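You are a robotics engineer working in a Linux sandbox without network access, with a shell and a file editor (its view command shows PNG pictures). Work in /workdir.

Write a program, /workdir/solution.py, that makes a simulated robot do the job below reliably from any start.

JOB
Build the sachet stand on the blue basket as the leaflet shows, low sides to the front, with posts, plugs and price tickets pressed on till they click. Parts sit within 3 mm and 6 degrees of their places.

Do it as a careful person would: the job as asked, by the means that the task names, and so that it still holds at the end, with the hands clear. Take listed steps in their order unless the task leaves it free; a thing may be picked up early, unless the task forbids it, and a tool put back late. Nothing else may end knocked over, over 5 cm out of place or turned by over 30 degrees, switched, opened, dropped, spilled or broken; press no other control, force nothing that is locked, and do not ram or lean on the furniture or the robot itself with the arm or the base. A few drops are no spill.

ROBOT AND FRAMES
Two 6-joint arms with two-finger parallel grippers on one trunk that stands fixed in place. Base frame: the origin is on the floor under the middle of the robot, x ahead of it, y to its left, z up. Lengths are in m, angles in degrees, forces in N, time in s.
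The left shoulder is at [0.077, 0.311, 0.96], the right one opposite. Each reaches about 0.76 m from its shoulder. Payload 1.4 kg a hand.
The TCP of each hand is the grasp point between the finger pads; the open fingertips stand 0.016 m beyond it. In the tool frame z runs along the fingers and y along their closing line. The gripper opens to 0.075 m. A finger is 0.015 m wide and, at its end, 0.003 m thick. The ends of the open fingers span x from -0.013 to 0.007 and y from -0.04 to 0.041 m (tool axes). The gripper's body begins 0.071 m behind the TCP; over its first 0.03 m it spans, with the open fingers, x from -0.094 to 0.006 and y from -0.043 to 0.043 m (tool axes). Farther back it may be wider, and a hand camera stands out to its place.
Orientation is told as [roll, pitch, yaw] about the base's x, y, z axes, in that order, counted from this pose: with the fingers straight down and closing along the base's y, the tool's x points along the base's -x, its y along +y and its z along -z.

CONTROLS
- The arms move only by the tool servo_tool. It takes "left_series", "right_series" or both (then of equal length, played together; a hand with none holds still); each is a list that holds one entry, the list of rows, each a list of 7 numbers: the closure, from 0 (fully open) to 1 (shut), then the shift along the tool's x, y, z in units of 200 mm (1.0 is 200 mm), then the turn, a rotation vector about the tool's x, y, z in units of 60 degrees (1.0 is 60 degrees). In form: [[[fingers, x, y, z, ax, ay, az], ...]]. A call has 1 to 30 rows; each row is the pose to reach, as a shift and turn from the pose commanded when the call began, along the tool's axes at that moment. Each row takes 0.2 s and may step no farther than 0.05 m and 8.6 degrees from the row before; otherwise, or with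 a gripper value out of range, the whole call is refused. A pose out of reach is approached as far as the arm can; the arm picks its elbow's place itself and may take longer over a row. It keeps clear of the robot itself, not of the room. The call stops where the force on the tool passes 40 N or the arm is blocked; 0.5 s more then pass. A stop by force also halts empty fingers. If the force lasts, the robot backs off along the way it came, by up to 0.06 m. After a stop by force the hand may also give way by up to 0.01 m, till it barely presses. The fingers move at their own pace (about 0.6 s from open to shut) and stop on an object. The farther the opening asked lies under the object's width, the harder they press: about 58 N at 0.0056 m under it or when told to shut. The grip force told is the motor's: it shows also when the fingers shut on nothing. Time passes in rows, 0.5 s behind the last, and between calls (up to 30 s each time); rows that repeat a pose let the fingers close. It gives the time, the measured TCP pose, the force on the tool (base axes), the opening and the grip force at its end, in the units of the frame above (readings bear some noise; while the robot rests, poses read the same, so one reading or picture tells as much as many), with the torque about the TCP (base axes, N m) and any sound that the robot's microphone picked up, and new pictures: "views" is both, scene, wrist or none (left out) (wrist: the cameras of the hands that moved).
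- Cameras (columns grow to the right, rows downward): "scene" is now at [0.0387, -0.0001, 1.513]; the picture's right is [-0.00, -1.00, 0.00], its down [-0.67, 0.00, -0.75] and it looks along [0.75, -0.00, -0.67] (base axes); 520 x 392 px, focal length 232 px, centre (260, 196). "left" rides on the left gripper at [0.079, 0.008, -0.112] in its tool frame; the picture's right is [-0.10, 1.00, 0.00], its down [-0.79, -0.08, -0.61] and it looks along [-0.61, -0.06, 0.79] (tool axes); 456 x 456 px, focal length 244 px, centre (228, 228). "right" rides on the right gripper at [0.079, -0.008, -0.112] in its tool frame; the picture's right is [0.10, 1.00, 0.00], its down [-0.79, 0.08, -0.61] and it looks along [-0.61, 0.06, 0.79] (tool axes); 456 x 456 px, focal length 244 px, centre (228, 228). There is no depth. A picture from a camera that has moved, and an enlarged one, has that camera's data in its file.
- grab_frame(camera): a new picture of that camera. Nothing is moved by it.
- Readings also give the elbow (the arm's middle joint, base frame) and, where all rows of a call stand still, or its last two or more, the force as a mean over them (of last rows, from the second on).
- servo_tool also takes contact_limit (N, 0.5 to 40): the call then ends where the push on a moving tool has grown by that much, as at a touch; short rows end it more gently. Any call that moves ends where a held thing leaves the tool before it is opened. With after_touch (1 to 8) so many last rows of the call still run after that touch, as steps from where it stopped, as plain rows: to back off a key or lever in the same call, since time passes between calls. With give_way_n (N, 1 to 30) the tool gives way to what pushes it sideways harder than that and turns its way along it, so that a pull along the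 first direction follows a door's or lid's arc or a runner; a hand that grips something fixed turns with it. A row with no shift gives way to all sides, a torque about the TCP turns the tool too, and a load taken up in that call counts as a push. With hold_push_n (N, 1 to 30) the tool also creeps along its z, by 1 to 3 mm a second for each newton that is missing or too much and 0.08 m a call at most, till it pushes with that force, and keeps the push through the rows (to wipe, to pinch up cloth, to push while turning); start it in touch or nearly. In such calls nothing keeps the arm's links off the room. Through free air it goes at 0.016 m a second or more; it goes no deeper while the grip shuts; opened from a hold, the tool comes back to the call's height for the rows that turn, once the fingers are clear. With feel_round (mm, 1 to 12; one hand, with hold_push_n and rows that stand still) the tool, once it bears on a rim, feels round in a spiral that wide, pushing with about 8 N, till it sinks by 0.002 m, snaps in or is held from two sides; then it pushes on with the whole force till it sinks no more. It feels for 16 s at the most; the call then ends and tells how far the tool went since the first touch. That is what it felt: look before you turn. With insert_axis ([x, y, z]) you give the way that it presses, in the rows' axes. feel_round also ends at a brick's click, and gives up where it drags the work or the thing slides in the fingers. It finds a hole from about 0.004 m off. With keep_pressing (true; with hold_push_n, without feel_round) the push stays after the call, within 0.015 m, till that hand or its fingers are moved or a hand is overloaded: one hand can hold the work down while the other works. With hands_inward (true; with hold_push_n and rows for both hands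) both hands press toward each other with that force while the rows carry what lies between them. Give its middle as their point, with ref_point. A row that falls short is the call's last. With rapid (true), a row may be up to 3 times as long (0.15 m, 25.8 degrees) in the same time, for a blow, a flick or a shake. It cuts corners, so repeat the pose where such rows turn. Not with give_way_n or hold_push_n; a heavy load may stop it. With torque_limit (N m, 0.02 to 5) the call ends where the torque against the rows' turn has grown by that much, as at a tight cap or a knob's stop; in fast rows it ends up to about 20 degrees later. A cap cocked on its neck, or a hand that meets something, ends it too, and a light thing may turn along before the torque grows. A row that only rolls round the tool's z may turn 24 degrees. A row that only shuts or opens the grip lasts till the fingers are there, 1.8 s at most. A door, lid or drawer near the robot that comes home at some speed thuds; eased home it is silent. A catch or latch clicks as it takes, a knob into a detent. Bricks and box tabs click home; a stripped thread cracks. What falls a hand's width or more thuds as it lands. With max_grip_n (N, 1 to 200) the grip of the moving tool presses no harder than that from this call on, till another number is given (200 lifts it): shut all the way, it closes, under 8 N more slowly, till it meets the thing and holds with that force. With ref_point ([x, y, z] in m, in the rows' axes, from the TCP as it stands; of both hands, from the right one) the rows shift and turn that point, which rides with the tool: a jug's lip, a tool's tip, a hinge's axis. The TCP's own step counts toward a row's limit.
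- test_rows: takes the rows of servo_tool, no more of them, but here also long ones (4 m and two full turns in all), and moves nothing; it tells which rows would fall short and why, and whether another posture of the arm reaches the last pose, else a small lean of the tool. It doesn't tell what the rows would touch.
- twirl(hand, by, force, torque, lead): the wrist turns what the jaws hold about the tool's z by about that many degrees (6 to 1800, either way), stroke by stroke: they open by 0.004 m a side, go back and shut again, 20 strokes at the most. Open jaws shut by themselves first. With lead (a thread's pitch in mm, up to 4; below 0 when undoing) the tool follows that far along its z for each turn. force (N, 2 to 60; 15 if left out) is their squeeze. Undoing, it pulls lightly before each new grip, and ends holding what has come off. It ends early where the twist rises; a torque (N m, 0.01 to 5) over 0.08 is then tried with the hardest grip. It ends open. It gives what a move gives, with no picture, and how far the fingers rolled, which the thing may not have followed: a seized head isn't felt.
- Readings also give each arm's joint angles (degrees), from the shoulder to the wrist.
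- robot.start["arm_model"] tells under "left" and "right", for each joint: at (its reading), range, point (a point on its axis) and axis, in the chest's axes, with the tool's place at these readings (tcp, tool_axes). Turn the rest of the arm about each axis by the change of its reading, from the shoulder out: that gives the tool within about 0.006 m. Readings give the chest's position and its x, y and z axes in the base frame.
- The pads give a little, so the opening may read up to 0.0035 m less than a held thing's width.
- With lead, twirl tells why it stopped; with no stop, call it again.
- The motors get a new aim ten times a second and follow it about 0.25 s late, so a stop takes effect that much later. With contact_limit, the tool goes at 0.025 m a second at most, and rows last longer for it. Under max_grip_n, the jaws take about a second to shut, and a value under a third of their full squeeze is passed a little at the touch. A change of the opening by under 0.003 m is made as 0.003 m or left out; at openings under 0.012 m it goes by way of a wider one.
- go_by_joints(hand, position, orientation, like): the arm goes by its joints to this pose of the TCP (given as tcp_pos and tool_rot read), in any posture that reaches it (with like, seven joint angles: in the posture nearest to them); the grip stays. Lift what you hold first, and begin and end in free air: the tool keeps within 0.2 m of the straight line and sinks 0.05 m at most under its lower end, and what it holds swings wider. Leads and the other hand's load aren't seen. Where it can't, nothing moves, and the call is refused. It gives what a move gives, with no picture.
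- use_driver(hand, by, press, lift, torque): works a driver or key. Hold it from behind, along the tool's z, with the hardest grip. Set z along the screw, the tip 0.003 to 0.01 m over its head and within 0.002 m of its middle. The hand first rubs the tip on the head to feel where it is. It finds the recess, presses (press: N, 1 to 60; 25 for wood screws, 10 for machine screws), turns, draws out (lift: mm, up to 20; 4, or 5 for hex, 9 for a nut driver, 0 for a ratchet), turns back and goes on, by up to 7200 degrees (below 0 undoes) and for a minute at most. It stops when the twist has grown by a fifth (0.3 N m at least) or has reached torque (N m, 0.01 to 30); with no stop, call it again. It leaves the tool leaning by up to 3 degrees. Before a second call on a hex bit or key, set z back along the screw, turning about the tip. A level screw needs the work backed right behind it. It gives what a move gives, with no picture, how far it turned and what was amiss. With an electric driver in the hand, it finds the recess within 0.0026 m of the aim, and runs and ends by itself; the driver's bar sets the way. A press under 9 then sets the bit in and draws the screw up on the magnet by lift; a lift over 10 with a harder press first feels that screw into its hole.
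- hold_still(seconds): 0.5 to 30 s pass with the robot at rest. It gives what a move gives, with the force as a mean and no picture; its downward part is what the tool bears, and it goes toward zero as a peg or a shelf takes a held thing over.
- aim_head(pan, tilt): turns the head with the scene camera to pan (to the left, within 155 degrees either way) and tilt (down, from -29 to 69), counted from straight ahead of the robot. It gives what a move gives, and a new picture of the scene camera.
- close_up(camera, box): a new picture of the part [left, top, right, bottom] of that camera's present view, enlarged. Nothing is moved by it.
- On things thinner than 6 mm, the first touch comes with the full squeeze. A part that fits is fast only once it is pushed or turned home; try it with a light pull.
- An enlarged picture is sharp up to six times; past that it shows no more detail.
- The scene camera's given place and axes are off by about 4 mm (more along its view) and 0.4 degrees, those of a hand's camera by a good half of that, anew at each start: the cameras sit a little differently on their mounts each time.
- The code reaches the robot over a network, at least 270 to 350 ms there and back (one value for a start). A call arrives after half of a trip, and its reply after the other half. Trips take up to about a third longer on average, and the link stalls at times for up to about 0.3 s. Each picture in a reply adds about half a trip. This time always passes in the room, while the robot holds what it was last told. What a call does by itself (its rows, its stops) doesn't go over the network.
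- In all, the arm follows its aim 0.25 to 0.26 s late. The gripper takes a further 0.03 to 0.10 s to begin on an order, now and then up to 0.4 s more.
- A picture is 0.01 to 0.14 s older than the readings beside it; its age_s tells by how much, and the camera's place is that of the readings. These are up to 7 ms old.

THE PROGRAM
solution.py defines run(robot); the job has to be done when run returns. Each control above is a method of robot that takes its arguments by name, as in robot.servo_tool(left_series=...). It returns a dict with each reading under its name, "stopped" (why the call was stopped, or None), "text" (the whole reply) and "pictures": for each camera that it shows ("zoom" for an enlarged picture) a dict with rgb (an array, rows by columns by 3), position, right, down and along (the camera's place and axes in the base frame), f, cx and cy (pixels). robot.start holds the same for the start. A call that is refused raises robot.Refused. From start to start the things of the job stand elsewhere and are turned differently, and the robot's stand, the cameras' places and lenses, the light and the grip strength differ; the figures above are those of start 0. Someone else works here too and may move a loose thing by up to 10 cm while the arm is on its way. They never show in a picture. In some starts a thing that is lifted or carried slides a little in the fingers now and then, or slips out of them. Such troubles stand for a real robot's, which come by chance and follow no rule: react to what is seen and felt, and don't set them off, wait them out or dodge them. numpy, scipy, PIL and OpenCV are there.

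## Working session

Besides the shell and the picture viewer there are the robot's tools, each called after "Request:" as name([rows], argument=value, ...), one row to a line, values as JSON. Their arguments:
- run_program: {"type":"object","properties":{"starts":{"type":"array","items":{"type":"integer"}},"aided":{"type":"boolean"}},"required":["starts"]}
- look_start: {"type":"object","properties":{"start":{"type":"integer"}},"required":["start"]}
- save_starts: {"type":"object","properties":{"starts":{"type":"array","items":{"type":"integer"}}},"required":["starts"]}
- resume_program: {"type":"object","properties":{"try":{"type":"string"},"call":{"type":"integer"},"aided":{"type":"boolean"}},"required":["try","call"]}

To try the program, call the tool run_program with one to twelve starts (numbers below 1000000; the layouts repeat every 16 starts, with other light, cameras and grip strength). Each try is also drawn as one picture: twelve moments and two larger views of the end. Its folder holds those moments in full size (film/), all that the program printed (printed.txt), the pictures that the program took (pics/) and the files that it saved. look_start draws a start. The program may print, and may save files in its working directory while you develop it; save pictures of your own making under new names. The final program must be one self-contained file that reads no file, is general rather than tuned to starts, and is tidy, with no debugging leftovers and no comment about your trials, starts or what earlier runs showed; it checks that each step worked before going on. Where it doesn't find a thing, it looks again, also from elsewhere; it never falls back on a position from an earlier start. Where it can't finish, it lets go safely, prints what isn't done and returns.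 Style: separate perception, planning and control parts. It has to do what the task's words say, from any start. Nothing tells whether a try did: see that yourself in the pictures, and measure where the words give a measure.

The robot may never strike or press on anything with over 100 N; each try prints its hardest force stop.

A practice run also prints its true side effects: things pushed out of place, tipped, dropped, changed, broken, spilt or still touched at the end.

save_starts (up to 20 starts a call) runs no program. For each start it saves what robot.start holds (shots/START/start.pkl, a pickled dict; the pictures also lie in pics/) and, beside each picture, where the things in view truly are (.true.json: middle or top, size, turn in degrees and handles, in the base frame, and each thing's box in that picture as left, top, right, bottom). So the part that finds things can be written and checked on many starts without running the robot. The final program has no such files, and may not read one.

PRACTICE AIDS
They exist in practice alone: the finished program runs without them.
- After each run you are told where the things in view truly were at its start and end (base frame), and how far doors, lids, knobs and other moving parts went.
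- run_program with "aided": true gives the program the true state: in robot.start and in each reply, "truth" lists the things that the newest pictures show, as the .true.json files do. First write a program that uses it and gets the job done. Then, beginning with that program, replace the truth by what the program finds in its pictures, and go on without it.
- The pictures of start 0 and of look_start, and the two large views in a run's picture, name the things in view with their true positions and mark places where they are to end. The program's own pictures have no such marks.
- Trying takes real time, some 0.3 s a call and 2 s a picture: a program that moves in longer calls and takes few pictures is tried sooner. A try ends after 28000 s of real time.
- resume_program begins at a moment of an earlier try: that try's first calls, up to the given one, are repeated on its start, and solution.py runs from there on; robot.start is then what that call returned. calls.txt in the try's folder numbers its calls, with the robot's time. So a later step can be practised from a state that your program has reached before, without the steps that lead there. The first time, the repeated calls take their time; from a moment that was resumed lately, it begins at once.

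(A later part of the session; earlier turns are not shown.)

```bash
cd /workdir && cat src/15_kinematics.py src/20_perception.py
```

```text
# ======================================================================================
# The arm. Joints: heading, shoulder, elbow, wrist pitch, wrist yaw, roll (radians).
# ======================================================================================

ARM_BASE = {"left": np.array([0.06, 0.3, 0.96]), "right": np.array([0.06, -0.3, 0.96])}
JOINT_AXES = "zyyyxz"
LINKS = np.array([[20, 0, 0], [0, 0, 264], [-60, 0, 245], [0, 0, 74], [0, 0, 0], [44, 0, 166.6]]) * MM
LEVERS = np.array([1.0, 1.0, 0.7, 0.35, 0.3, 0.3])
JOINT_RANGE = np.array([[-140, 140], [-88, 118], [14, 175], [-88, 88], [-88, 88], [-118, 118]]) * DEG


def chain(hand, q):
    """Poses of the six joints and of the tool."""
    poses = [pose(None, ARM_BASE[hand])]
    for axis, angle, link in zip(JOINT_AXES, q, LINKS):
        poses[-1] = poses[-1] @ pose(turn(axis, angle / DEG))
        poses.append(poses[-1] @ pose(None, link))
    return poses


def forward(hand, q):
    return chain(hand, q)[-1]


def jacobian(hand, q):
    """Motion of the tool along and about its own axes per joint."""
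    *joints, tool = chain(hand, q)
    local = np.array([inv(tool) @ T for T in joints])
    axes = np.array([T[:3, "xyz".index(axis)] for T, axis in zip(local, JOINT_AXES)])
    return np.c_[np.cross(local[:, :3, 3], axes), axes].T


def inverse(hand, T):
    """Joint angles for a tool pose; out of reach, those of the straight arm."""
    wrist = T[:3, 3] - T[:3, :3] @ LINKS[5] - ARM_BASE[hand]
    heading = np.arctan2(wrist[1], wrist[0])
    R = turn("z", -heading / DEG) @ T[:3, :3]
    pitch = np.arctan2(R[0, 2], R[2, 2]) % (2 * np.pi)
    out = np.hypot(*wrist[:2]) - LINKS[0, 0] - LINKS[3, 2] * np.sin(pitch)
    up = wrist[2] - LINKS[3, 2] * np.cos(pitch)
    upper, fore = LINKS[1, 2], np.linalg.norm(LINKS[2])
    cosine = np.clip((out ** 2 + up ** 2 - upper ** 2 - fore ** 2) / (2 * upper * fore), -1, 1)
    bend = np.arccos(cosine)
    shoulder = np.arctan2(out, up) - np.arctan2(fore * np.sin(bend), upper + fore * cosine)
    elbow = bend - np.arctan2(LINKS[2, 0], LINKS[2, 2])
    return np.array([heading, shoulder, elbow, pitch - shoulder - elbow,
                     -np.arcsin(np.clip(R[1, 2], -1, 1)), np.arctan2(R[1, 0], R[1, 1])])


def bent(q):
    """The nearest posture that keeps off the straight elbow, where the arm loses its way."""
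    return q + max(24 * DEG - q[2], 0) * np.array([0, -0.49, 1, -0.51, 0, 0])


def joint_room(q):
    """Degrees to the nearest joint limit; a straight elbow counts as one."""
    return min((q - JOINT_RANGE[:, 0]).min(), (JOINT_RANGE[:, 1] - q).min()) / DEG


# ======================================================================================
# Perception: the models' edges are matched with the edges in the pictures.
# ======================================================================================

COLOURS = ("blue", "red", "green", "yellow", "wood", "dark", "white", "plain")
BLUE, RED, GREEN, YELLOW, WOOD, DARK, WHITE, PLAIN = range(8)
TABLE_RGB = np.array([150.0, 137.0, 108.0])


def ramp(value, low, high):
    return np.clip((value - low) / (high - low), 0, 1)


def colour_fits(rgb):
    """How well white-balanced colours fit each of COLOURS, from 0 to 1, along a new first axis."""
    total = rgb.sum(-1)
    r, g, b = np.moveaxis(rgb, -1, 0) / (total + 20)
    brightest = rgb.max(-1)
    blue = ramp(b - r, 0.10, 0.25)
    red = ramp(r - g, 0.22, 0.38)
    green = ramp(g - np.maximum(r, b), 0.08, 0.20)
    warm = ramp(r - g, 0.03, 0.07) * (1 - red)
    wood = ramp(r - b, 0.17, 0.25) * warm * ramp(brightest, 30, 45)
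    yellow = ramp(g - b, 0.27, 0.35) * warm * ramp(brightest, 55, 85)
    grey = 1 - np.maximum.reduce([blue, red, green, ramp(r - b, 0.24, 0.36) * warm])
    dark = ramp(brightest, 75, 45) * grey
    white = ramp(r - b, 0.24, 0.15) * ramp(brightest, 50, 75) * grey
    plain = ramp(brightest, 35, 55) * grey
    return np.array([blue, red, green, yellow, wood, dark, white, plain], np.float32)


def camera_pose(picture):
    axes = np.column_stack([picture["right"], picture["down"], picture["along"]])
    return pose(Rotation.from_matrix(axes).as_matrix(), picture["position"])


def passing(eye, rays, centre, radius):
    """Indices of the rays that pass through a ball."""
    offset = centre - eye
    clear = offset @ offset - radius ** 2
    return np.flatnonzero(rays @ offset > (np.sqrt(clear) if clear > 0 else -np.inf))


class View:
    """A picture and the frame of the camera that took it."""

    def __init__(self, picture, camera, gain):
        self.rgb = (np.asarray(picture["rgb"]) * gain).astype(np.float32)
        self.camera, self.f = camera, picture["f"]
        self.centre = np.array([picture["cx"], picture["cy"]]) - 0.5
        self.size = np.array(self.rgb.shape[1::-1])
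        self._maps = {}

    def project(self, points):
        local = apply(inv(self.camera.world), points)
        depth = local[..., 2]
        return self.centre + self.f * local[..., :2] / np.maximum(depth, 1e-3)[..., None], depth

    def rays(self, pixels):
        local = np.c_[(pixels - self.centre) / self.f, np.ones(len(pixels))]
        return unit(local) @ self.camera.world[:3, :3].T

    def shows(self, pixels, border=0):
        return np.all((pixels >= border) & (pixels <= self.size - 1 - border), axis=-1)

    def share_shown(self, body):
        pixels, depth = self.project(apply(body.world, body.skin[::3]))
        return np.mean(self.shows(pixels) & (depth > 0.02))

    def sample(self, pixels):
        return cv2.remap(self.rgb, pixels.astype(np.float32), None, cv2.INTER_CUBIC, borderMode=cv2.BORDER_REPLICATE)

    def lookup(self, colours, pixels, blur):
        """Blurred fit of the given colours at the given pixels."""
        if 0 not in self._maps:
            self._maps[0] = colour_fits(cv2.GaussianBlur(self.rgb, (0, 0), 0.6))
        if blur not in self._maps:
            self._maps[blur] = np.array([cv2.GaussianBlur(m, (0, 0), blur) for m in self._maps[0]])
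        at = np.clip(pixels + 0.5, 0, self.size - 1).astype(np.int32)
        return self._maps[blur][colours, at[..., 1], at[..., 0]]

    def cast(self, pixels, scene, shrink=0.0):
        """What the models put at these pixels: range, colour, normal and whether it is traced."""
        rays, eye = self.rays(pixels), self.camera.world[:3, 3]
        reach, colours = np.full(len(rays), np.inf), np.full(len(rays), PLAIN)
        normals, traced = np.zeros_like(rays), np.ones(len(rays), bool)
        for body in scene:
            T = body.world
            start, local = (eye - T[:3, 3]) @ T[:3, :3], rays @ T[:3, :3]
            if not len(passing(start, local, *body.ball)):
                continue
            for solid in body.solids:
                near = passing(start, local, *solid.ball)
                if len(near):
                    found, normal = solid.hit(start, local[near], shrink)
                    closer = found < reach[near]
                    near = near[closer]
                    reach[near], normals[near] = found[closer], normal[closer] @ T[:3, :3].T
                    colours[near], traced[near] = COLOURS.index(solid.colour), solid.traced
        return reach, colours, normals, traced


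class Edges:
    """The edge points of one body that a view should show, with what lies on their two sides."""

    def __init__(self, view, body, scene, spacing=6.0):
        self.view, self.body = view, body
        T, eye = body.world, view.camera.world[:3, 3]
        start = apply(inv(T), eye)
        points, tangents = _joined([
            s.outline(start, spacing * np.linalg.norm(s.ball[0] - start) / view.f) for s in body.solids if s.traced])
        pixels, depth = view.project(apply(T, points))
        keep = np.flatnonzero(view.shows(pixels, 4) & (depth > 0.025))
        reach = view.cast(pixels[keep], scene, 0.05 * MM)[0]
        keep = keep[reach > np.linalg.norm(points[keep] - start, axis=1)]
        points, pixels = points[keep], pixels[keep]
        along = unit(view.project(apply(T, points + 1e-5 * tangents[keep]))[0] - pixels)
        across = along[:, ::-1] * [1, -1]
        probes = pixels + np.array([-2.2, -0.15, 0.15, 2.2])[:, None, None] * across
        reach, colours, normals, traced = (
            a.reshape(4, len(pixels), *a.shape[1:]) for a in view.cast(probes.reshape(-1, 2), scene))
        rise = normals[2, :, 2] - normals[1, :, 2]
        clean = (colours[0] == colours[1]) & (colours[2] == colours[3])
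        clean &= ~((colours == DARK) & ~traced).any(0)
        shaded = (np.abs(rise) > 0.6) & (normals[1:3, :, 2].max(0) > 0.6) & traced.all(0) & (colours[1] != DARK)
        shaded &= (np.abs(normals[0, :, 2] - normals[1, :, 2]) + np.abs(normals[3, :, 2] - normals[2, :, 2])) < 0.2
        keep = clean & ((colours[1] != colours[2]) | shaded)
        self.points, self.pixels, self.across = points[keep], pixels[keep], across[keep]
        self.sides, self.solid_sides, self.rise = colours[1:3, keep], traced[1:3, keep], np.sign(rise[keep])
        self.shaded = self.sides[0] == self.sides[1]

    def __len__(self):
        return len(self.points)

    def motion(self, frames):
        """Pixel motion (n, 2, 6 per frame) as each frame moves along and about its own axes."""
        camera = self.view.camera
        points = apply(self.body.world, self.points)
        x, y, z = apply(inv(camera.world), points).T
        one, zero = np.ones_like(x), np.zeros_like(x)
        lens = np.array([[one, zero, -x / z], [zero, one, -y / z]]) * self.view.f / z
        lens = lens.transpose(2, 0, 1) @ camera.world[:3, :3].T
        blocks = []
        for frame in frames:
            T = frame.world
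            shift = (self.body.rides_on(frame) - camera.rides_on(frame)) * lens @ T[:3, :3]
            blocks += [shift, np.cross(apply(inv(T), points)[:, None], shift)]
        return np.concatenate(blocks, axis=2)

    def candidates(self, span, count=5):
        """Offsets across each edge point at which the picture has a fitting edge, and their merit."""
        steps = np.arange(-np.ceil(span) - 5, np.ceil(span) + 5.1, 0.5)
        line = self.pixels[:, None] + steps[:, None] * self.across[:, None]
        along = self.across[:, None, ::-1] * [1, -1]
        profile = sum(self.view.sample(line + k * along) for k in (-1, 0, 1)) / 3
        profile = cv2.GaussianBlur(np.maximum(profile, 0), (7, 1), 1.1)
        slope = np.gradient(profile, axis=1) * 2
        strength = np.linalg.norm(slope, axis=2)
        merit = self._colouring(colour_fits(profile))
        merit[self.shaded] *= 0.6 * (slope[self.shaded].sum(2) * self.rise[self.shaded, None] > 0)
        peak = (strength > np.roll(strength, 1, axis=1)) & (strength >= np.roll(strength, -1, axis=1))
        merit *= peak * ramp(strength, 2.0, 9.0) * (np.abs(steps) <= span + 1)
        merit *= strength / (cv2.dilate(strength, np.ones((1, 11), np.uint8)) + 1e-6)
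        best = np.clip(np.argsort(-merit, axis=1)[:, :count], 1, len(steps) - 2)
        before, at, after = (np.take_along_axis(strength, best + k, 1) for k in (-1, 0, 1))
        fine = np.clip(0.25 * (after - before) / np.maximum(2 * at - before - after, 1e-6), -0.25, 0.25)
        return steps[best] + fine, np.take_along_axis(merit, best, 1)

    def _colouring(self, fits):
        """How well the colours 2 to 4 pixels before and behind each step suit the edge."""
        rows, key = np.arange(len(self)), self.sides.min(0)
        first, second = (np.maximum(fits[colours, rows], fits[PLAIN] * ~solid[:, None])
                         for colours, solid in zip(self.sides, self.solid_sides))
        keyed = fits[key, rows] * np.where(key == self.sides[0], 1, -1)[:, None]

        def beside(values, side):
            return np.max([np.roll(values, side * k, axis=1) for k in (4, 6, 8)], axis=0)

        sides = beside(first, 1) * beside(second, -1)
        step = ramp(beside(keyed, 1) + beside(-keyed, -1), 0.15, 0.7)
        coloured = ~self.shaded & (key < WHITE) & (self.sides.max(0) != WOOD)
        return np.where(coloured[:, None], step * (0.3 + 0.7 * sides), sides)


class Fit:
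    """Moves frames so that the bodies' edges lie on those in the views.

    `loose` maps each frame that may move to the covariance of its present pose. Afterwards
    `covariance` holds what is left of it, and `support` tells how well a body was seen.
    """

    def __init__(self, views, bodies, scene, loose):
        self.views, self.bodies, self.scene = views, bodies, scene
        self.frames = list(loose)
        self.anchors = [frame.local.copy() for frame in self.frames]
        self.prior = np.zeros((6 * len(loose),) * 2)
        for k, covariance in enumerate(loose.values()):
            self.prior[6 * k:6 * k + 6, 6 * k:6 * k + 6] = covariance
        self.posterior = self.prior
        self.matches = []

    def run(self, search=True):
        if search:
            self.search()
        for span in (9.0, 4.0, 2.5):
            self.refine(span)
        return self

    def covariance(self, frame):
        k = 6 * self.frames.index(frame)
        return self.posterior[k:k + 6, k:k + 6]

    def support(self, *bodies):
        """The share of the bodies' expected edge points that were found, and how many were expected."""
        found = np.concatenate([[]] + [hits[~e.shaded] for e, hits in self.matches if not bodies or e.body in bodies])
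        return found.sum() / max(len(found), 1), len(found)

    def doubts(self, *bodies):
        share, expected = self.support(*bodies)
        return (0.72 - share) * expected > 3

    def misses(self, *bodies):
        """Whether the views speak against the bodies being where they are thought to be."""
        share, expected = self.support(*bodies)
        return (0.58 - share) * expected > 12

    def or_wider(self, loose):
        """Fits again with more freedom; the better fit is kept and returned."""
        found = [frame.local for frame in self.frames]
        self.undo()
        wider = Fit(self.views, self.bodies, self.scene, loose).run().run()
        if wider.support()[0] > self.support()[0] + 0.02:
            return wider
        for frame, local in zip(self.frames, found):
            frame.local = local
        return self

    def undo(self):
        for frame, anchor in zip(self.frames, self.anchors):
            frame.local = anchor.copy()

    def _edges(self, spacing):
        found = [Edges(view, body, self.scene, spacing)
                 for view in self.views for body in self.bodies if view.share_shown(body)]
        return [edges for edges in found if len(edges)]

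    def _offset(self):
        return np.concatenate([to_vector(inv(a) @ f.local) for a, f in zip(self.anchors, self.frames)])

    def _move(self, change):
        for frame, v in zip(self.frames, change.reshape(-1, 6)):
            frame.local = frame.local @ from_vector(v)

    def search(self, trials=900):
        """Coarse alignment: random poses are scored by the colours on both sides of the edges."""
        random = np.random.default_rng(0)
        groups = [(e, np.flatnonzero((e.sides[0] != e.sides[1]) & (e.sides.min(0) < WHITE))) for e in self._edges(8.0)]
        thin = 1 + sum(len(rows) for _, rows in groups) // 300
        groups = [(e, rows[::thin], e.motion(self.frames)[rows[::thin]]) for e, rows in groups if len(rows)]
        if not groups:
            return
        root = np.linalg.cholesky(self.prior)
        motion = np.concatenate([m for _, _, m in groups]).reshape(-1, len(root)) @ root
        _, gains, modes = np.linalg.svd(motion / np.sqrt(len(motion) / 2), full_matrices=False)
        gains, modes = gains[gains > 1.5], modes[gains > 1.5] @ root.T
        if not len(gains):
            return
        cloud = random.normal(size=(3 * trials, len(gains))) * random.uniform(0.3, 1.5, (3 * trials, 1))
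        for blur in (8, 4, 4, 2, 2)[0 if gains[0] > 12 else 2:]:
            score, count = 0.0, 0
            for edges, rows, moves in groups:
                at = edges.pixels[rows] + (cloud @ (moves @ modes.T).reshape(-1, len(gains)).T).reshape(-1, len(rows), 2)
                key = edges.sides[:, rows].min(0)
                out = edges.across[rows] * np.where(key == edges.sides[0, rows], blur, -blur)[:, None]
                score = score + (edges.view.lookup(key, at - out, blur) - edges.view.lookup(key, at + out, blur)).sum(1)
                count += len(rows)
            best = cloud[np.argsort(0.002 * (cloud ** 2).sum(1) - score / count)[:trials // 30]]
            jitter = random.normal(size=(trials, len(gains))) * np.minimum(0.45 * blur / gains, 0.5)
            cloud = np.vstack([best, np.repeat(best, 30, axis=0) + jitter])
        self._move(best[0] @ modes)

    def refine(self, span):
        """Robust least squares on the edges found within `span` pixels."""
        groups = self._edges(6.0)
        self.matches = []
        if not groups:
            return
        offsets, merit = (np.vstack(column) for column in zip(*(e.candidates(span) for e in groups)))
        J = np.vstack([np.einsum("ni,nij->nj", e.across, e.motion(self.frames)) for e in groups])
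        floor = np.concatenate([
            np.hypot(0.45, 0.12 * MM * e.view.f / e.view.project(apply(e.body.world, e.points))[1]) for e in groups])
        stiffness, offset = np.linalg.inv(self.prior), self._offset()
        change = np.zeros(len(offset))
        for width in np.geomspace(span / 2, 0.3, 12):
            sigma = np.hypot(width, floor)
            miss = (offsets - (J @ change)[:, None]) / sigma[:, None]
            belief = merit * np.exp(-0.5 * miss ** 2)
            total = belief.sum(1)
            weight = total / (total + 0.15) / (2 * sigma) ** 2
            wanted = (belief * offsets).sum(1) / (total + 1e-12)
            information = J.T @ (weight[:, None] * J) + stiffness
            change = np.linalg.solve(information, J.T @ (weight * wanted) - stiffness @ offset)
        self._move(change)
        self.posterior = np.linalg.inv(information)
        hits = ((np.abs(miss) < 2.2) & (merit > 0.08)).any(1)
        self.matches = list(zip(groups, np.split(hits, np.cumsum([len(e) for e in groups])[:-1])))
```

```bash
cd /workdir && cat src/25_eyes.py src/40_control.py
```

```text
def likely_places(view, thing, bodies, known):
    """Poses on the table at which a thing's colours fit the view, the best first."""
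    grid = np.mgrid[0.34:0.96:0.01, -0.62:0.62:0.01].reshape(2, -1).T
    grid = np.c_[grid, np.full(len(grid), TABLE_Z + 12 * MM)]
    pixels = view.project(grid)[0]
    amount = view.lookup(COLOURS.index(thing.colour), pixels, 8) * view.shows(pixels)
    amount *= np.isinf(view.cast(pixels, known)[0])
    shifts = np.c_[np.mgrid[-48:49:4, -60:61:4].reshape(2, -1).T * MM, np.zeros(25 * 31)]
    yaws = range(-90, 90, 12) if thing.kind == "plug rack" else range(-50, 51, 10)
    found = []
    while amount.max() > 0.2 and len(found) < 10 * len(yaws):
        seed = grid[amount.argmax()]
        amount[np.linalg.norm(grid - seed, axis=1) < 0.07] = 0
        moves = view.project(seed + shifts)[0] - view.project(seed)[0]
        for yaw in yaws:
            thing.put(on_table(*seed[:2], yaw))
            outline = view.project(np.vstack([apply(body.world, body.corners) for body in bodies]))[0]
            (left, top), (right, bottom) = outline.min(0) - 6, outline.max(0) + 6
            window = np.mgrid[left:right:34j, top:bottom:22j].reshape(2, -1).T
            colours = view.cast(window, bodies)[1]
            overlaps = [np.zeros(len(moves))]
            for colour in np.unique(colours[colours < WHITE]):
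                seen = view.lookup(colour, window + moves[:, None], 1)
                shared = seen @ (colours == colour)
                overlaps.append(shared / (seen.sum(1) + np.sum(colours == colour) - shared))
            score = np.mean(overlaps, axis=0)
            found.append((score.max(), *(seed + shifts[score.argmax()])[:2], yaw))
    return [on_table(*place[1:]) for place in sorted(found, reverse=True)[:4]]


def white_balance(picture, camera, scene):
    """Gains that give the bare table in a picture its known colour."""
    view = View(picture, camera, 1.0)
    grid = np.mgrid[0.42:0.8:0.01, -0.5:0.5:0.01].reshape(2, -1).T
    pixels, depth = view.project(np.c_[grid, np.full(len(grid), TABLE_Z)])
    pixels = pixels[view.shows(pixels) & (depth > 0.05)]
    rgb = view.sample(pixels[None, np.isinf(view.cast(pixels, scene)[0])])[0]
    rgb = rgb[np.argsort(rgb.min(1))[int(0.45 * len(rgb)):int(0.9 * len(rgb))]]
    gain = TABLE_RGB / np.median(rgb, axis=0)
    return gain / np.sqrt(gain.mean())


def read_pose(reply, side):
    rotation = Rotation.from_euler("xyz", reply[side + "_tool_rot"], degrees=True).as_matrix()
    return pose(rotation @ FINGERS_DOWN, reply[side + "_tcp_pos"])


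class Hand(Frame):
    """Where a hand truly is: its joint angles, corrected by a Kalman filter that learns from pictures.

    The filter's state holds an offset and a slope for each joint, a small motion of the whole arm
    about the middle of the table and a small motion of the tool.
    """

    SIGMA = np.r_[np.full(6, 2.5 * DEG), np.full(6, 0.006), np.sqrt(np.diag(spread([15, 5, 4], [0.4, 0.8, 0.1]))),
                  np.sqrt(np.diag(spread(1.5, 0.2)))]
    WANDER = np.array([0.2, 0.25, 0.3, 0.4, 0.4, 0.4]) * DEG
    MIDDLE = np.array([0, 40, 80, 20, 0, 0]) * DEG
    PIVOT = on_table(0.6, 0, 0)

    def __init__(self, side, reply):
        super().__init__(side, palm())
        self.side = side
        mount = inv(read_pose(reply, side)) @ camera_pose(reply["pictures"][side])
        self.camera = Frame("camera", camera_case(), mount, self)
        self.fingers = [Frame("finger", finger(k), parent=self) for k in both(1)]
        self.links = [Frame("link", solids) for solids in arm_links()]
        self.bodies = [self, self.camera, *self.fingers, *self.links]
        self.grip = Frame("grip", parent=self)
        self.gain = np.ones(3)
        self.q = self.seen_at = inverse(side, read_pose(reply, side))
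        self.width = reply[side + "_grip_width"]
        self.covariance = np.diag(self.SIGMA ** 2)
        self._believe(np.zeros(24))
        self.learn(spread(9, 3.5))

    def pose_at(self, q):
        return self.base @ forward(self.side, q + self._errors(q)) @ self.tool

    def links_at(self, q):
        return [self.base @ T for T in chain(self.side, q + self._errors(q))[1:4]]

    def joints_for(self, T):
        """The joint angles at which the hand truly has this pose."""
        true = inverse(self.side, inv(self.base) @ T @ inv(self.tool))
        return true - self._errors(true - self._errors(true))

    def moved(self, q, width):
        self.q, self.width, self.local = q, width, self.pose_at(q)
        for link, T in zip(self.links, self.links_at(q)):
            link.local = T
        for jaw, k in zip(self.fingers, both(1)):
            jaw.local = pose(None, (0, k * width / 2, 0))

    def doubt(self):
        """Covariance of the present pose; it grows with the way gone since the last look."""
        way = np.linalg.norm(self.q - self.seen_at) / (40 * DEG)
        self.covariance[:6, :6] += np.diag(self.WANDER ** 2) * np.clip(way, 0.1, 1.0)
        self.seen_at = self.q
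        return self._effect() @ self.covariance @ self._effect().T

    def learn(self, left_over):
        """Takes in the pose to which a fit has moved this frame, with its covariance."""
        seen, effect = self.local, self._effect()
        before = effect @ self.covariance @ effect.T
        gain = self.covariance @ effect.T @ np.linalg.inv(before)
        for _ in range(3):
            self._believe(self.state + gain @ to_vector(inv(self.pose_at(self.q)) @ seen))
        self.covariance -= gain @ (before - left_over) @ gain.T

    def _believe(self, state):
        self.state, self.tool = state, from_vector(state[18:])
        self.base = self.PIVOT @ from_vector(state[12:18]) @ inv(self.PIVOT)
        self.moved(self.q, self.width)

    def _errors(self, q):
        return self.state[:6] + self.state[6:12] * (q - self.MIDDLE)

    def _effect(self):
        """Motion of the hand along and about its own axes per unit of the state."""
        J, T = jacobian(self.side, self.q + self._errors(self.q)), inv(self.PIVOT) @ self.pose_at(self.q)
        back = T[:3, :3].T
        whole = np.block([[back, back @ np.cross(np.eye(3), T[:3, 3]).T], [0 * back, back]])
        return np.c_[J, J * (self.q - self.MIDDLE), whole, np.eye(6)]


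class Eyes:
    """Takes the pictures and keeps the bench and the hands in agreement with them."""

    HEAD_AIMS = ((-5, 52), (-22, 55), (12, 49))
    SETTLING = spread([1.0, 1.0, 0.05], [0.03, 0.03, 0.5])

    def __init__(self, robot, bench, hands):
        self.robot, self.bench, self.hands = robot, bench, hands
        self.head = Frame("head")
        self.camera = Frame("scene camera", parent=self.head)
        self.camera_doubt = spread([4, 4, 7], 0.5)
        self.whole, self.gain = None, None
        self.missing = set(bench.loose())
        self.unsure = False

    def arms(self):
        return [body for hand in self.hands for body in hand.bodies]

    def known(self):
        return [thing for thing in self.bench.things if thing.root not in self.missing]

    def scene(self):
        return self.known() + self.arms()

    def aim(self, pan, tilt):
        self.whole = self.robot.aim_head(pan=pan, tilt=tilt)["pictures"]["scene"]
        self.head.local = camera_pose(self.whole)
        self.gain = white_balance(self.whole, self.camera, self.arms())

    def scene_view(self, point, zoom):
        picture = self._close_up("scene", View(self.whole, self.camera, 1.0), point, zoom)
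        self.head.local = camera_pose(picture)
        return View(picture, self.camera, self.gain)

    def hand_view(self, hand, whole=None, point=None, zoom=None):
        if whole is None:
            picture = self.robot.grab_frame(camera=hand.side)["pictures"][hand.side]
        else:
            picture = self._close_up(hand.side, whole, point, zoom)
        return View(picture, hand.camera, hand.gain)

    def _close_up(self, camera, whole, point, zoom):
        half = whole.size / zoom / 2
        centre = np.clip(whole.project(np.asarray(point))[0], half, whole.size - half)
        window = np.round(np.r_[centre - half, centre + half]).astype(int).tolist()
        return self.robot.close_up(camera=camera, box=window)["pictures"]["zoom"]

    def survey(self):
        """Finds all loose things with the head's camera, turning the head for those that it misses."""
        self.missing, self.unsure = set(self.bench.loose()), False
        for pan, tilt in self.HEAD_AIMS:
            self.aim(pan, tilt)
            overview, views = self.scene_view((0.62, 0.009 * pan, TABLE_Z), 410 / self.whole["f"]), []
            for anew, thing in itertools.product((False, True), self.bench.loose()):
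                if thing in self.missing and self._find(thing, overview, views, anew):
                    self.missing.remove(thing)
            found = [thing for thing in self.bench.loose() if thing not in self.missing]
            loose = {thing: spread([5, 5, 0], [0, 0, 2]) for thing in found}
            Fit(views, self.known(), self.scene(), {self.camera: self.camera_doubt, **loose}).run(False)
            self.camera_doubt = spread(0.3, 0.03)
            for thing in found:
                thing.doubt = self.SETTLING
            if not self.missing:
                break
        if (pan, tilt) != self.HEAD_AIMS[0]:
            self.aim(*self.HEAD_AIMS[0])

    def _find(self, thing, overview, views, anew):
        """Looks for a thing where it was last seen or, `anew`, wherever its colours show."""
        bodies, was = self.bench.group(thing), thing.world
        places = [was] if overview.share_shown(thing) and was[2, 3] else []
        best = (0.0, was)
        for place in (likely_places(overview, thing, bodies, self.scene()) if anew else []) + places:
            thing.put(place)
            if not any(view.share_shown(thing) == 1 for view in views):
                views.append(self.scene_view(place[:3, 3], 4))
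            view = max(views, key=lambda v: v.share_shown(thing))
            fit = Fit([view], bodies, bodies + self.scene(), {thing: spread([6, 6, 4], [0.3, 0.3, 6])}).run()
            best = max(best, (fit.support()[0], thing.world), key=lambda sighting: sighting[0])
            if best[0] > 0.75:
                break
        if best[0] < (0.5 if anew else 0.75):
            thing.put(was)
            hidden = bool(places) and not anew and fit.support()[1] < 60 and not fit.misses()
            return hidden
        eye, seen = self.camera.world[:3, 3], best[1][:3, 3]
        thing.put(on_table(*(eye + (seen - eye) * (eye[2] - TABLE_Z) / (eye[2] - seen[2]))[:2], yaw_of(best[1])))
        return True

    def meet(self, hand):
        """First look through a hand's camera: its colours, its mount and the hand's true pose."""
        picture = self.robot.grab_frame(camera=hand.side)["pictures"][hand.side]
        hand.gain = white_balance(picture, hand.camera, self.scene())
        view = View(picture, hand.camera, hand.gain)
        doubt = hand.doubt()
        for _ in range(3):
            fit = Fit([view], self.known(), self.scene(), {hand: doubt}).run()
            if fit.support()[0] > 0.65:
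                loose = {hand: doubt, hand.camera: spread([2, 2, 3], 0.25)}
                fit = Fit([view], self.known() + hand.fingers, self.scene(), loose).run(False).run(False)
                hand.learn(fit.covariance(hand) + spread(1, 0.2))
                return True
        return False

    def look(self, hand, views, wanted=(), slack=None, search=True):
        """Fits a hand, the loose things in view and the frames in `slack`; `wanted` things have to show."""
        shown = [thing for thing in self.known() if any(view.share_shown(thing) for view in views)]
        roots = [thing for thing in self.bench.loose() if any(body.root is thing for body in shown)]
        loose = {hand: hand.doubt(), **{thing: thing.doubt + self.SETTLING for thing in roots}, **(slack or {})}
        fit = Fit(views, shown, self.scene(), loose).run(search)
        if fit.support()[0] < 0.72 or any(fit.doubts(thing) for thing in wanted):
            bystanders = set(roots) - {thing.root for thing in wanted}
            fit = fit.or_wider({frame: doubt * (1 if frame in bystanders else 12) for frame, doubt in loose.items()})
        strays = [thing for thing in roots if fit.misses(*self.bench.group(thing))]
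        self.unsure |= bool(strays)
        lost = [thing for thing in wanted if fit.misses(thing) or thing.root in strays]
        if lost:
            fit.undo()
            raise Trouble(f"the {lost[0].name} is not where it was")
        hand.learn(fit.covariance(hand))
        for thing in roots:
            thing.doubt = fit.covariance(thing)
        return fit


# ======================================================================================
# Control
# ======================================================================================

class Stopped(Trouble):
    """A move ended early."""


class Arm:
    """Moves one soft arm. All aims are joint angles; the commands lead them by the joints' play."""

    STIFFNESS = np.array([76.0, 76.0, 76.0, 9.5, 9.5, 9.5])
    PLAY = np.array([0.31, 1.02, 0.44, 0.44, 0.51, 0.44]) * DEG
    DROOP = np.array([0.0, -0.2, 0.0, -0.05, 0.0, 0.0]) * DEG
    NUDGE = np.array([0.06, 0.12, 0.15, 0.2, 0.25, 0.25]) * DEG
    BACKLASH = np.array([0.1, 0, 0, 0, 0, 0]) * DEG
    FLEX = 0.055
    WIDEST = 75 * MM

    def __init__(self, robot, hand):
        self.robot, self.hand, self.side = robot, hand, hand.side
        self.partner = None
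        self.command, self.adrift = forward(self.side, hand.q), True
        self.motors, self.lag = hand.q, np.zeros(6)
        self.load = (0.0, np.zeros(3))
        self.closure = 0.0
        self.clicked = False

    @property
    def aim(self):
        return inverse(self.side, self.command)

    def send(self, commands, **options):
        """Plays joint commands, one a row. A stop leaves the commands of both arms adrift."""
        self.anchor()
        for first in range(0, len(commands), 30):
            batch = np.clip([bent(q) for q in commands[first:first + 30]], *JOINT_RANGE.T)
            steps = [to_vector(inv(self.command) @ forward(self.side, q)) for q in batch]
            rows = [[self.closure, *(step / np.repeat([0.2, 60 * DEG], 3)).tolist()] for step in steps]
            try:
                reply = self.robot.servo_tool(**{self.side + "_series": [rows]}, **options)
            except self.robot.Refused as refusal:
                raise Stopped(f"a move was refused: {refusal}") from refusal
            if reply["stopped"]:
                self.adrift = self.partner.adrift = True
                self._take_in(reply, [inverse(self.side, read_pose(reply, self.side))])
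                raise Stopped(reply["stopped"])
            self._take_in(reply, batch)

    def anchor(self):
        """Sets the command anew where it is no longer known exactly."""
        if self.adrift:
            T = forward(self.side, self.hand.q)
            angles = Rotation.from_matrix(T[:3, :3] @ FINGERS_DOWN).as_euler("xyz", degrees=True).tolist()
            with contextlib.suppress(self.robot.Refused):
                reply = self.robot.go_by_joints(hand=self.side, position=T[:3, 3].tolist(), orientation=angles)
                self._take_in(reply, [self.hand.q])
                self.adrift = bool(reply["stopped"])

    def _take_in(self, reply, commands):
        """Reads a reply. The links lag behind the motors by their flex and their backlash."""
        motors = inverse(self.side, read_pose(reply, self.side))
        went = motors - self.motors
        for q in commands:
            went = np.where(np.abs(commands[-1] - q) > DEG, commands[-1] - q, went)
        self.lag = np.clip(self.lag + 0.7 * went, -self.BACKLASH, self.BACKLASH)
        self.motors, self.command = motors, forward(self.side, commands[-1])
        self.hand.moved(motors - self.lag - self.FLEX * (commands[-1] - motors), reply[self.side + "_grip_width"])
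        self.clicked |= "snap" in str(reply.get("heard"))

    def glide(self, commands, pace, **options):
        """Leads the command through joint positions at `pace` degrees a row, easing into the last."""
        route = np.array([self.aim, *commands])
        way = np.r_[0, np.cumsum(np.abs(np.diff(route, axis=0)) @ LEVERS + 1e-9)] / DEG
        strides = [0.0]
        while sum(strides) < way[-1]:
            strides.append(min(pace, 0.12 + 1.7 * strides[-1]))
        at = np.cumsum(strides[::-1]) / sum(strides) * way[-1]
        self.send(np.column_stack([np.interp(at, way, joint) for joint in route.T]), **options)

    def follow(self, route, pace=3.5, play=PLAY):
        """Moves through joint positions, taking up each joint's play as it turns round."""
        commands, q = [], self.hand.q
        lead = np.clip(self.aim - q - self.sag(q), -2.5 * self.PLAY, 2.5 * self.PLAY)
        for goal in route:
            way = np.sign(goal - q)
            lead = lead + way * np.maximum(play - way * lead, 0) * ramp(np.abs(goal - q), 0, self.NUDGE)
            commands += [q + lead + self.sag(q), goal + lead + self.sag(goal)]
            q = goal
        self.glide(commands, pace)

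    def line(self, T, pace=1.0, play=PLAY):
        """Moves the hand straight to a true pose."""
        start = self.hand.world
        count = 1 + int(np.linalg.norm(T[:3, 3] - start[:3, 3]) / (15 * MM))
        self.follow([self.hand.joints_for(between(start, T, k / count)) for k in range(1, count + 1)], pace, play)

    def shift(self, mm, pace=1.0):
        self.line(shift_mm(*mm) @ self.hand.world, pace)

    def settle(self, T, within, points=((0, 0, 0),)):
        """Creeps to a true pose till `points` (in the hand's axes) are `within` mm of their places."""
        play = 0.85 * self.PLAY
        for attempt in range(9):
            miss = (apply(T, points) - apply(self.hand.world, points)) / MM
            twist = to_vector(inv(T) @ self.hand.world)[3:]
            worst = max(np.hypot(*miss.T[:2]).max() / within, abs(miss[:, 2].mean()) / 1.4, np.abs(twist).max() / DEG)
            if worst < 1 + 0.12 * attempt:
                return
            self.adrift |= attempt == 5 and worst > 4
            goal = T @ from_vector(np.r_[0, 0, 0, np.clip(twist, -0.15 * DEG, 0.15 * DEG)])
            goal[:3, 3] += (apply(T, points) - apply(goal, points)).mean(0)
            before, wanted = self.hand.q, self.hand.joints_for(goal)
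            self.line(goal, 0.7, play)
            overshoot = np.sign(wanted - before) * (self.hand.q - wanted)
            play = np.maximum(play - np.maximum(overshoot, 0), 0.3 * self.PLAY)

    def sag(self, q):
        """The lead that bears the arm and its load."""
        return self.DROOP + self.yielding(q, self.load[0] * UP, self.load[1])

    def yielding(self, q, force, point):
        """How far the joints give under a force at a point given in the hand's axes."""
        push = self.hand.pose_at(q)[:3, :3].T @ force
        return jacobian(self.side, q).T @ np.r_[push, np.cross(point, push)] / self.STIFFNESS

    def bear(self, T, force, point):
        """Pushes with a force through a point, on something that keeps the hand at the true pose T."""
        q = self.hand.joints_for(T)
        way = np.sign(np.round((self.hand.joints_for(pose(None, 3 * MM * unit(force)) @ T) - q) / self.NUDGE))
        self.glide([q + self.sag(q) + self.PLAY * way + self.yielding(q, force, point)], 1.5)

    def press(self, point, hardest=23):
        """Presses straight down through a point of the hand, harder and harder till it clicks or gives way."""
        T = self.hand.world.copy()
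        with contextlib.suppress(Stopped):
            for force in (4, 7, 10, *range(13, hardest + 1, 2)):
                *aside, sunk = (apply(T, point) - apply(self.hand.world, point)) / MM
                if self.clicked or sunk > 5 + 0.25 * force or np.hypot(*aside) > 2.5 + 0.08 * force:
                    break
                self.bear(T, -force * UP, point)
            self.bear(T, -0.1 * UP, point)

    def relax(self):
        """Takes all push off the hand where it stands."""
        self.glide([self.hand.q + self.sag(self.hand.q)], 3.0)

    def fingers(self, width, **options):
        self.closure = float(np.clip(1 - width / self.WIDEST, 0, 1))
        self.send([self.aim] * 2, **options)
```

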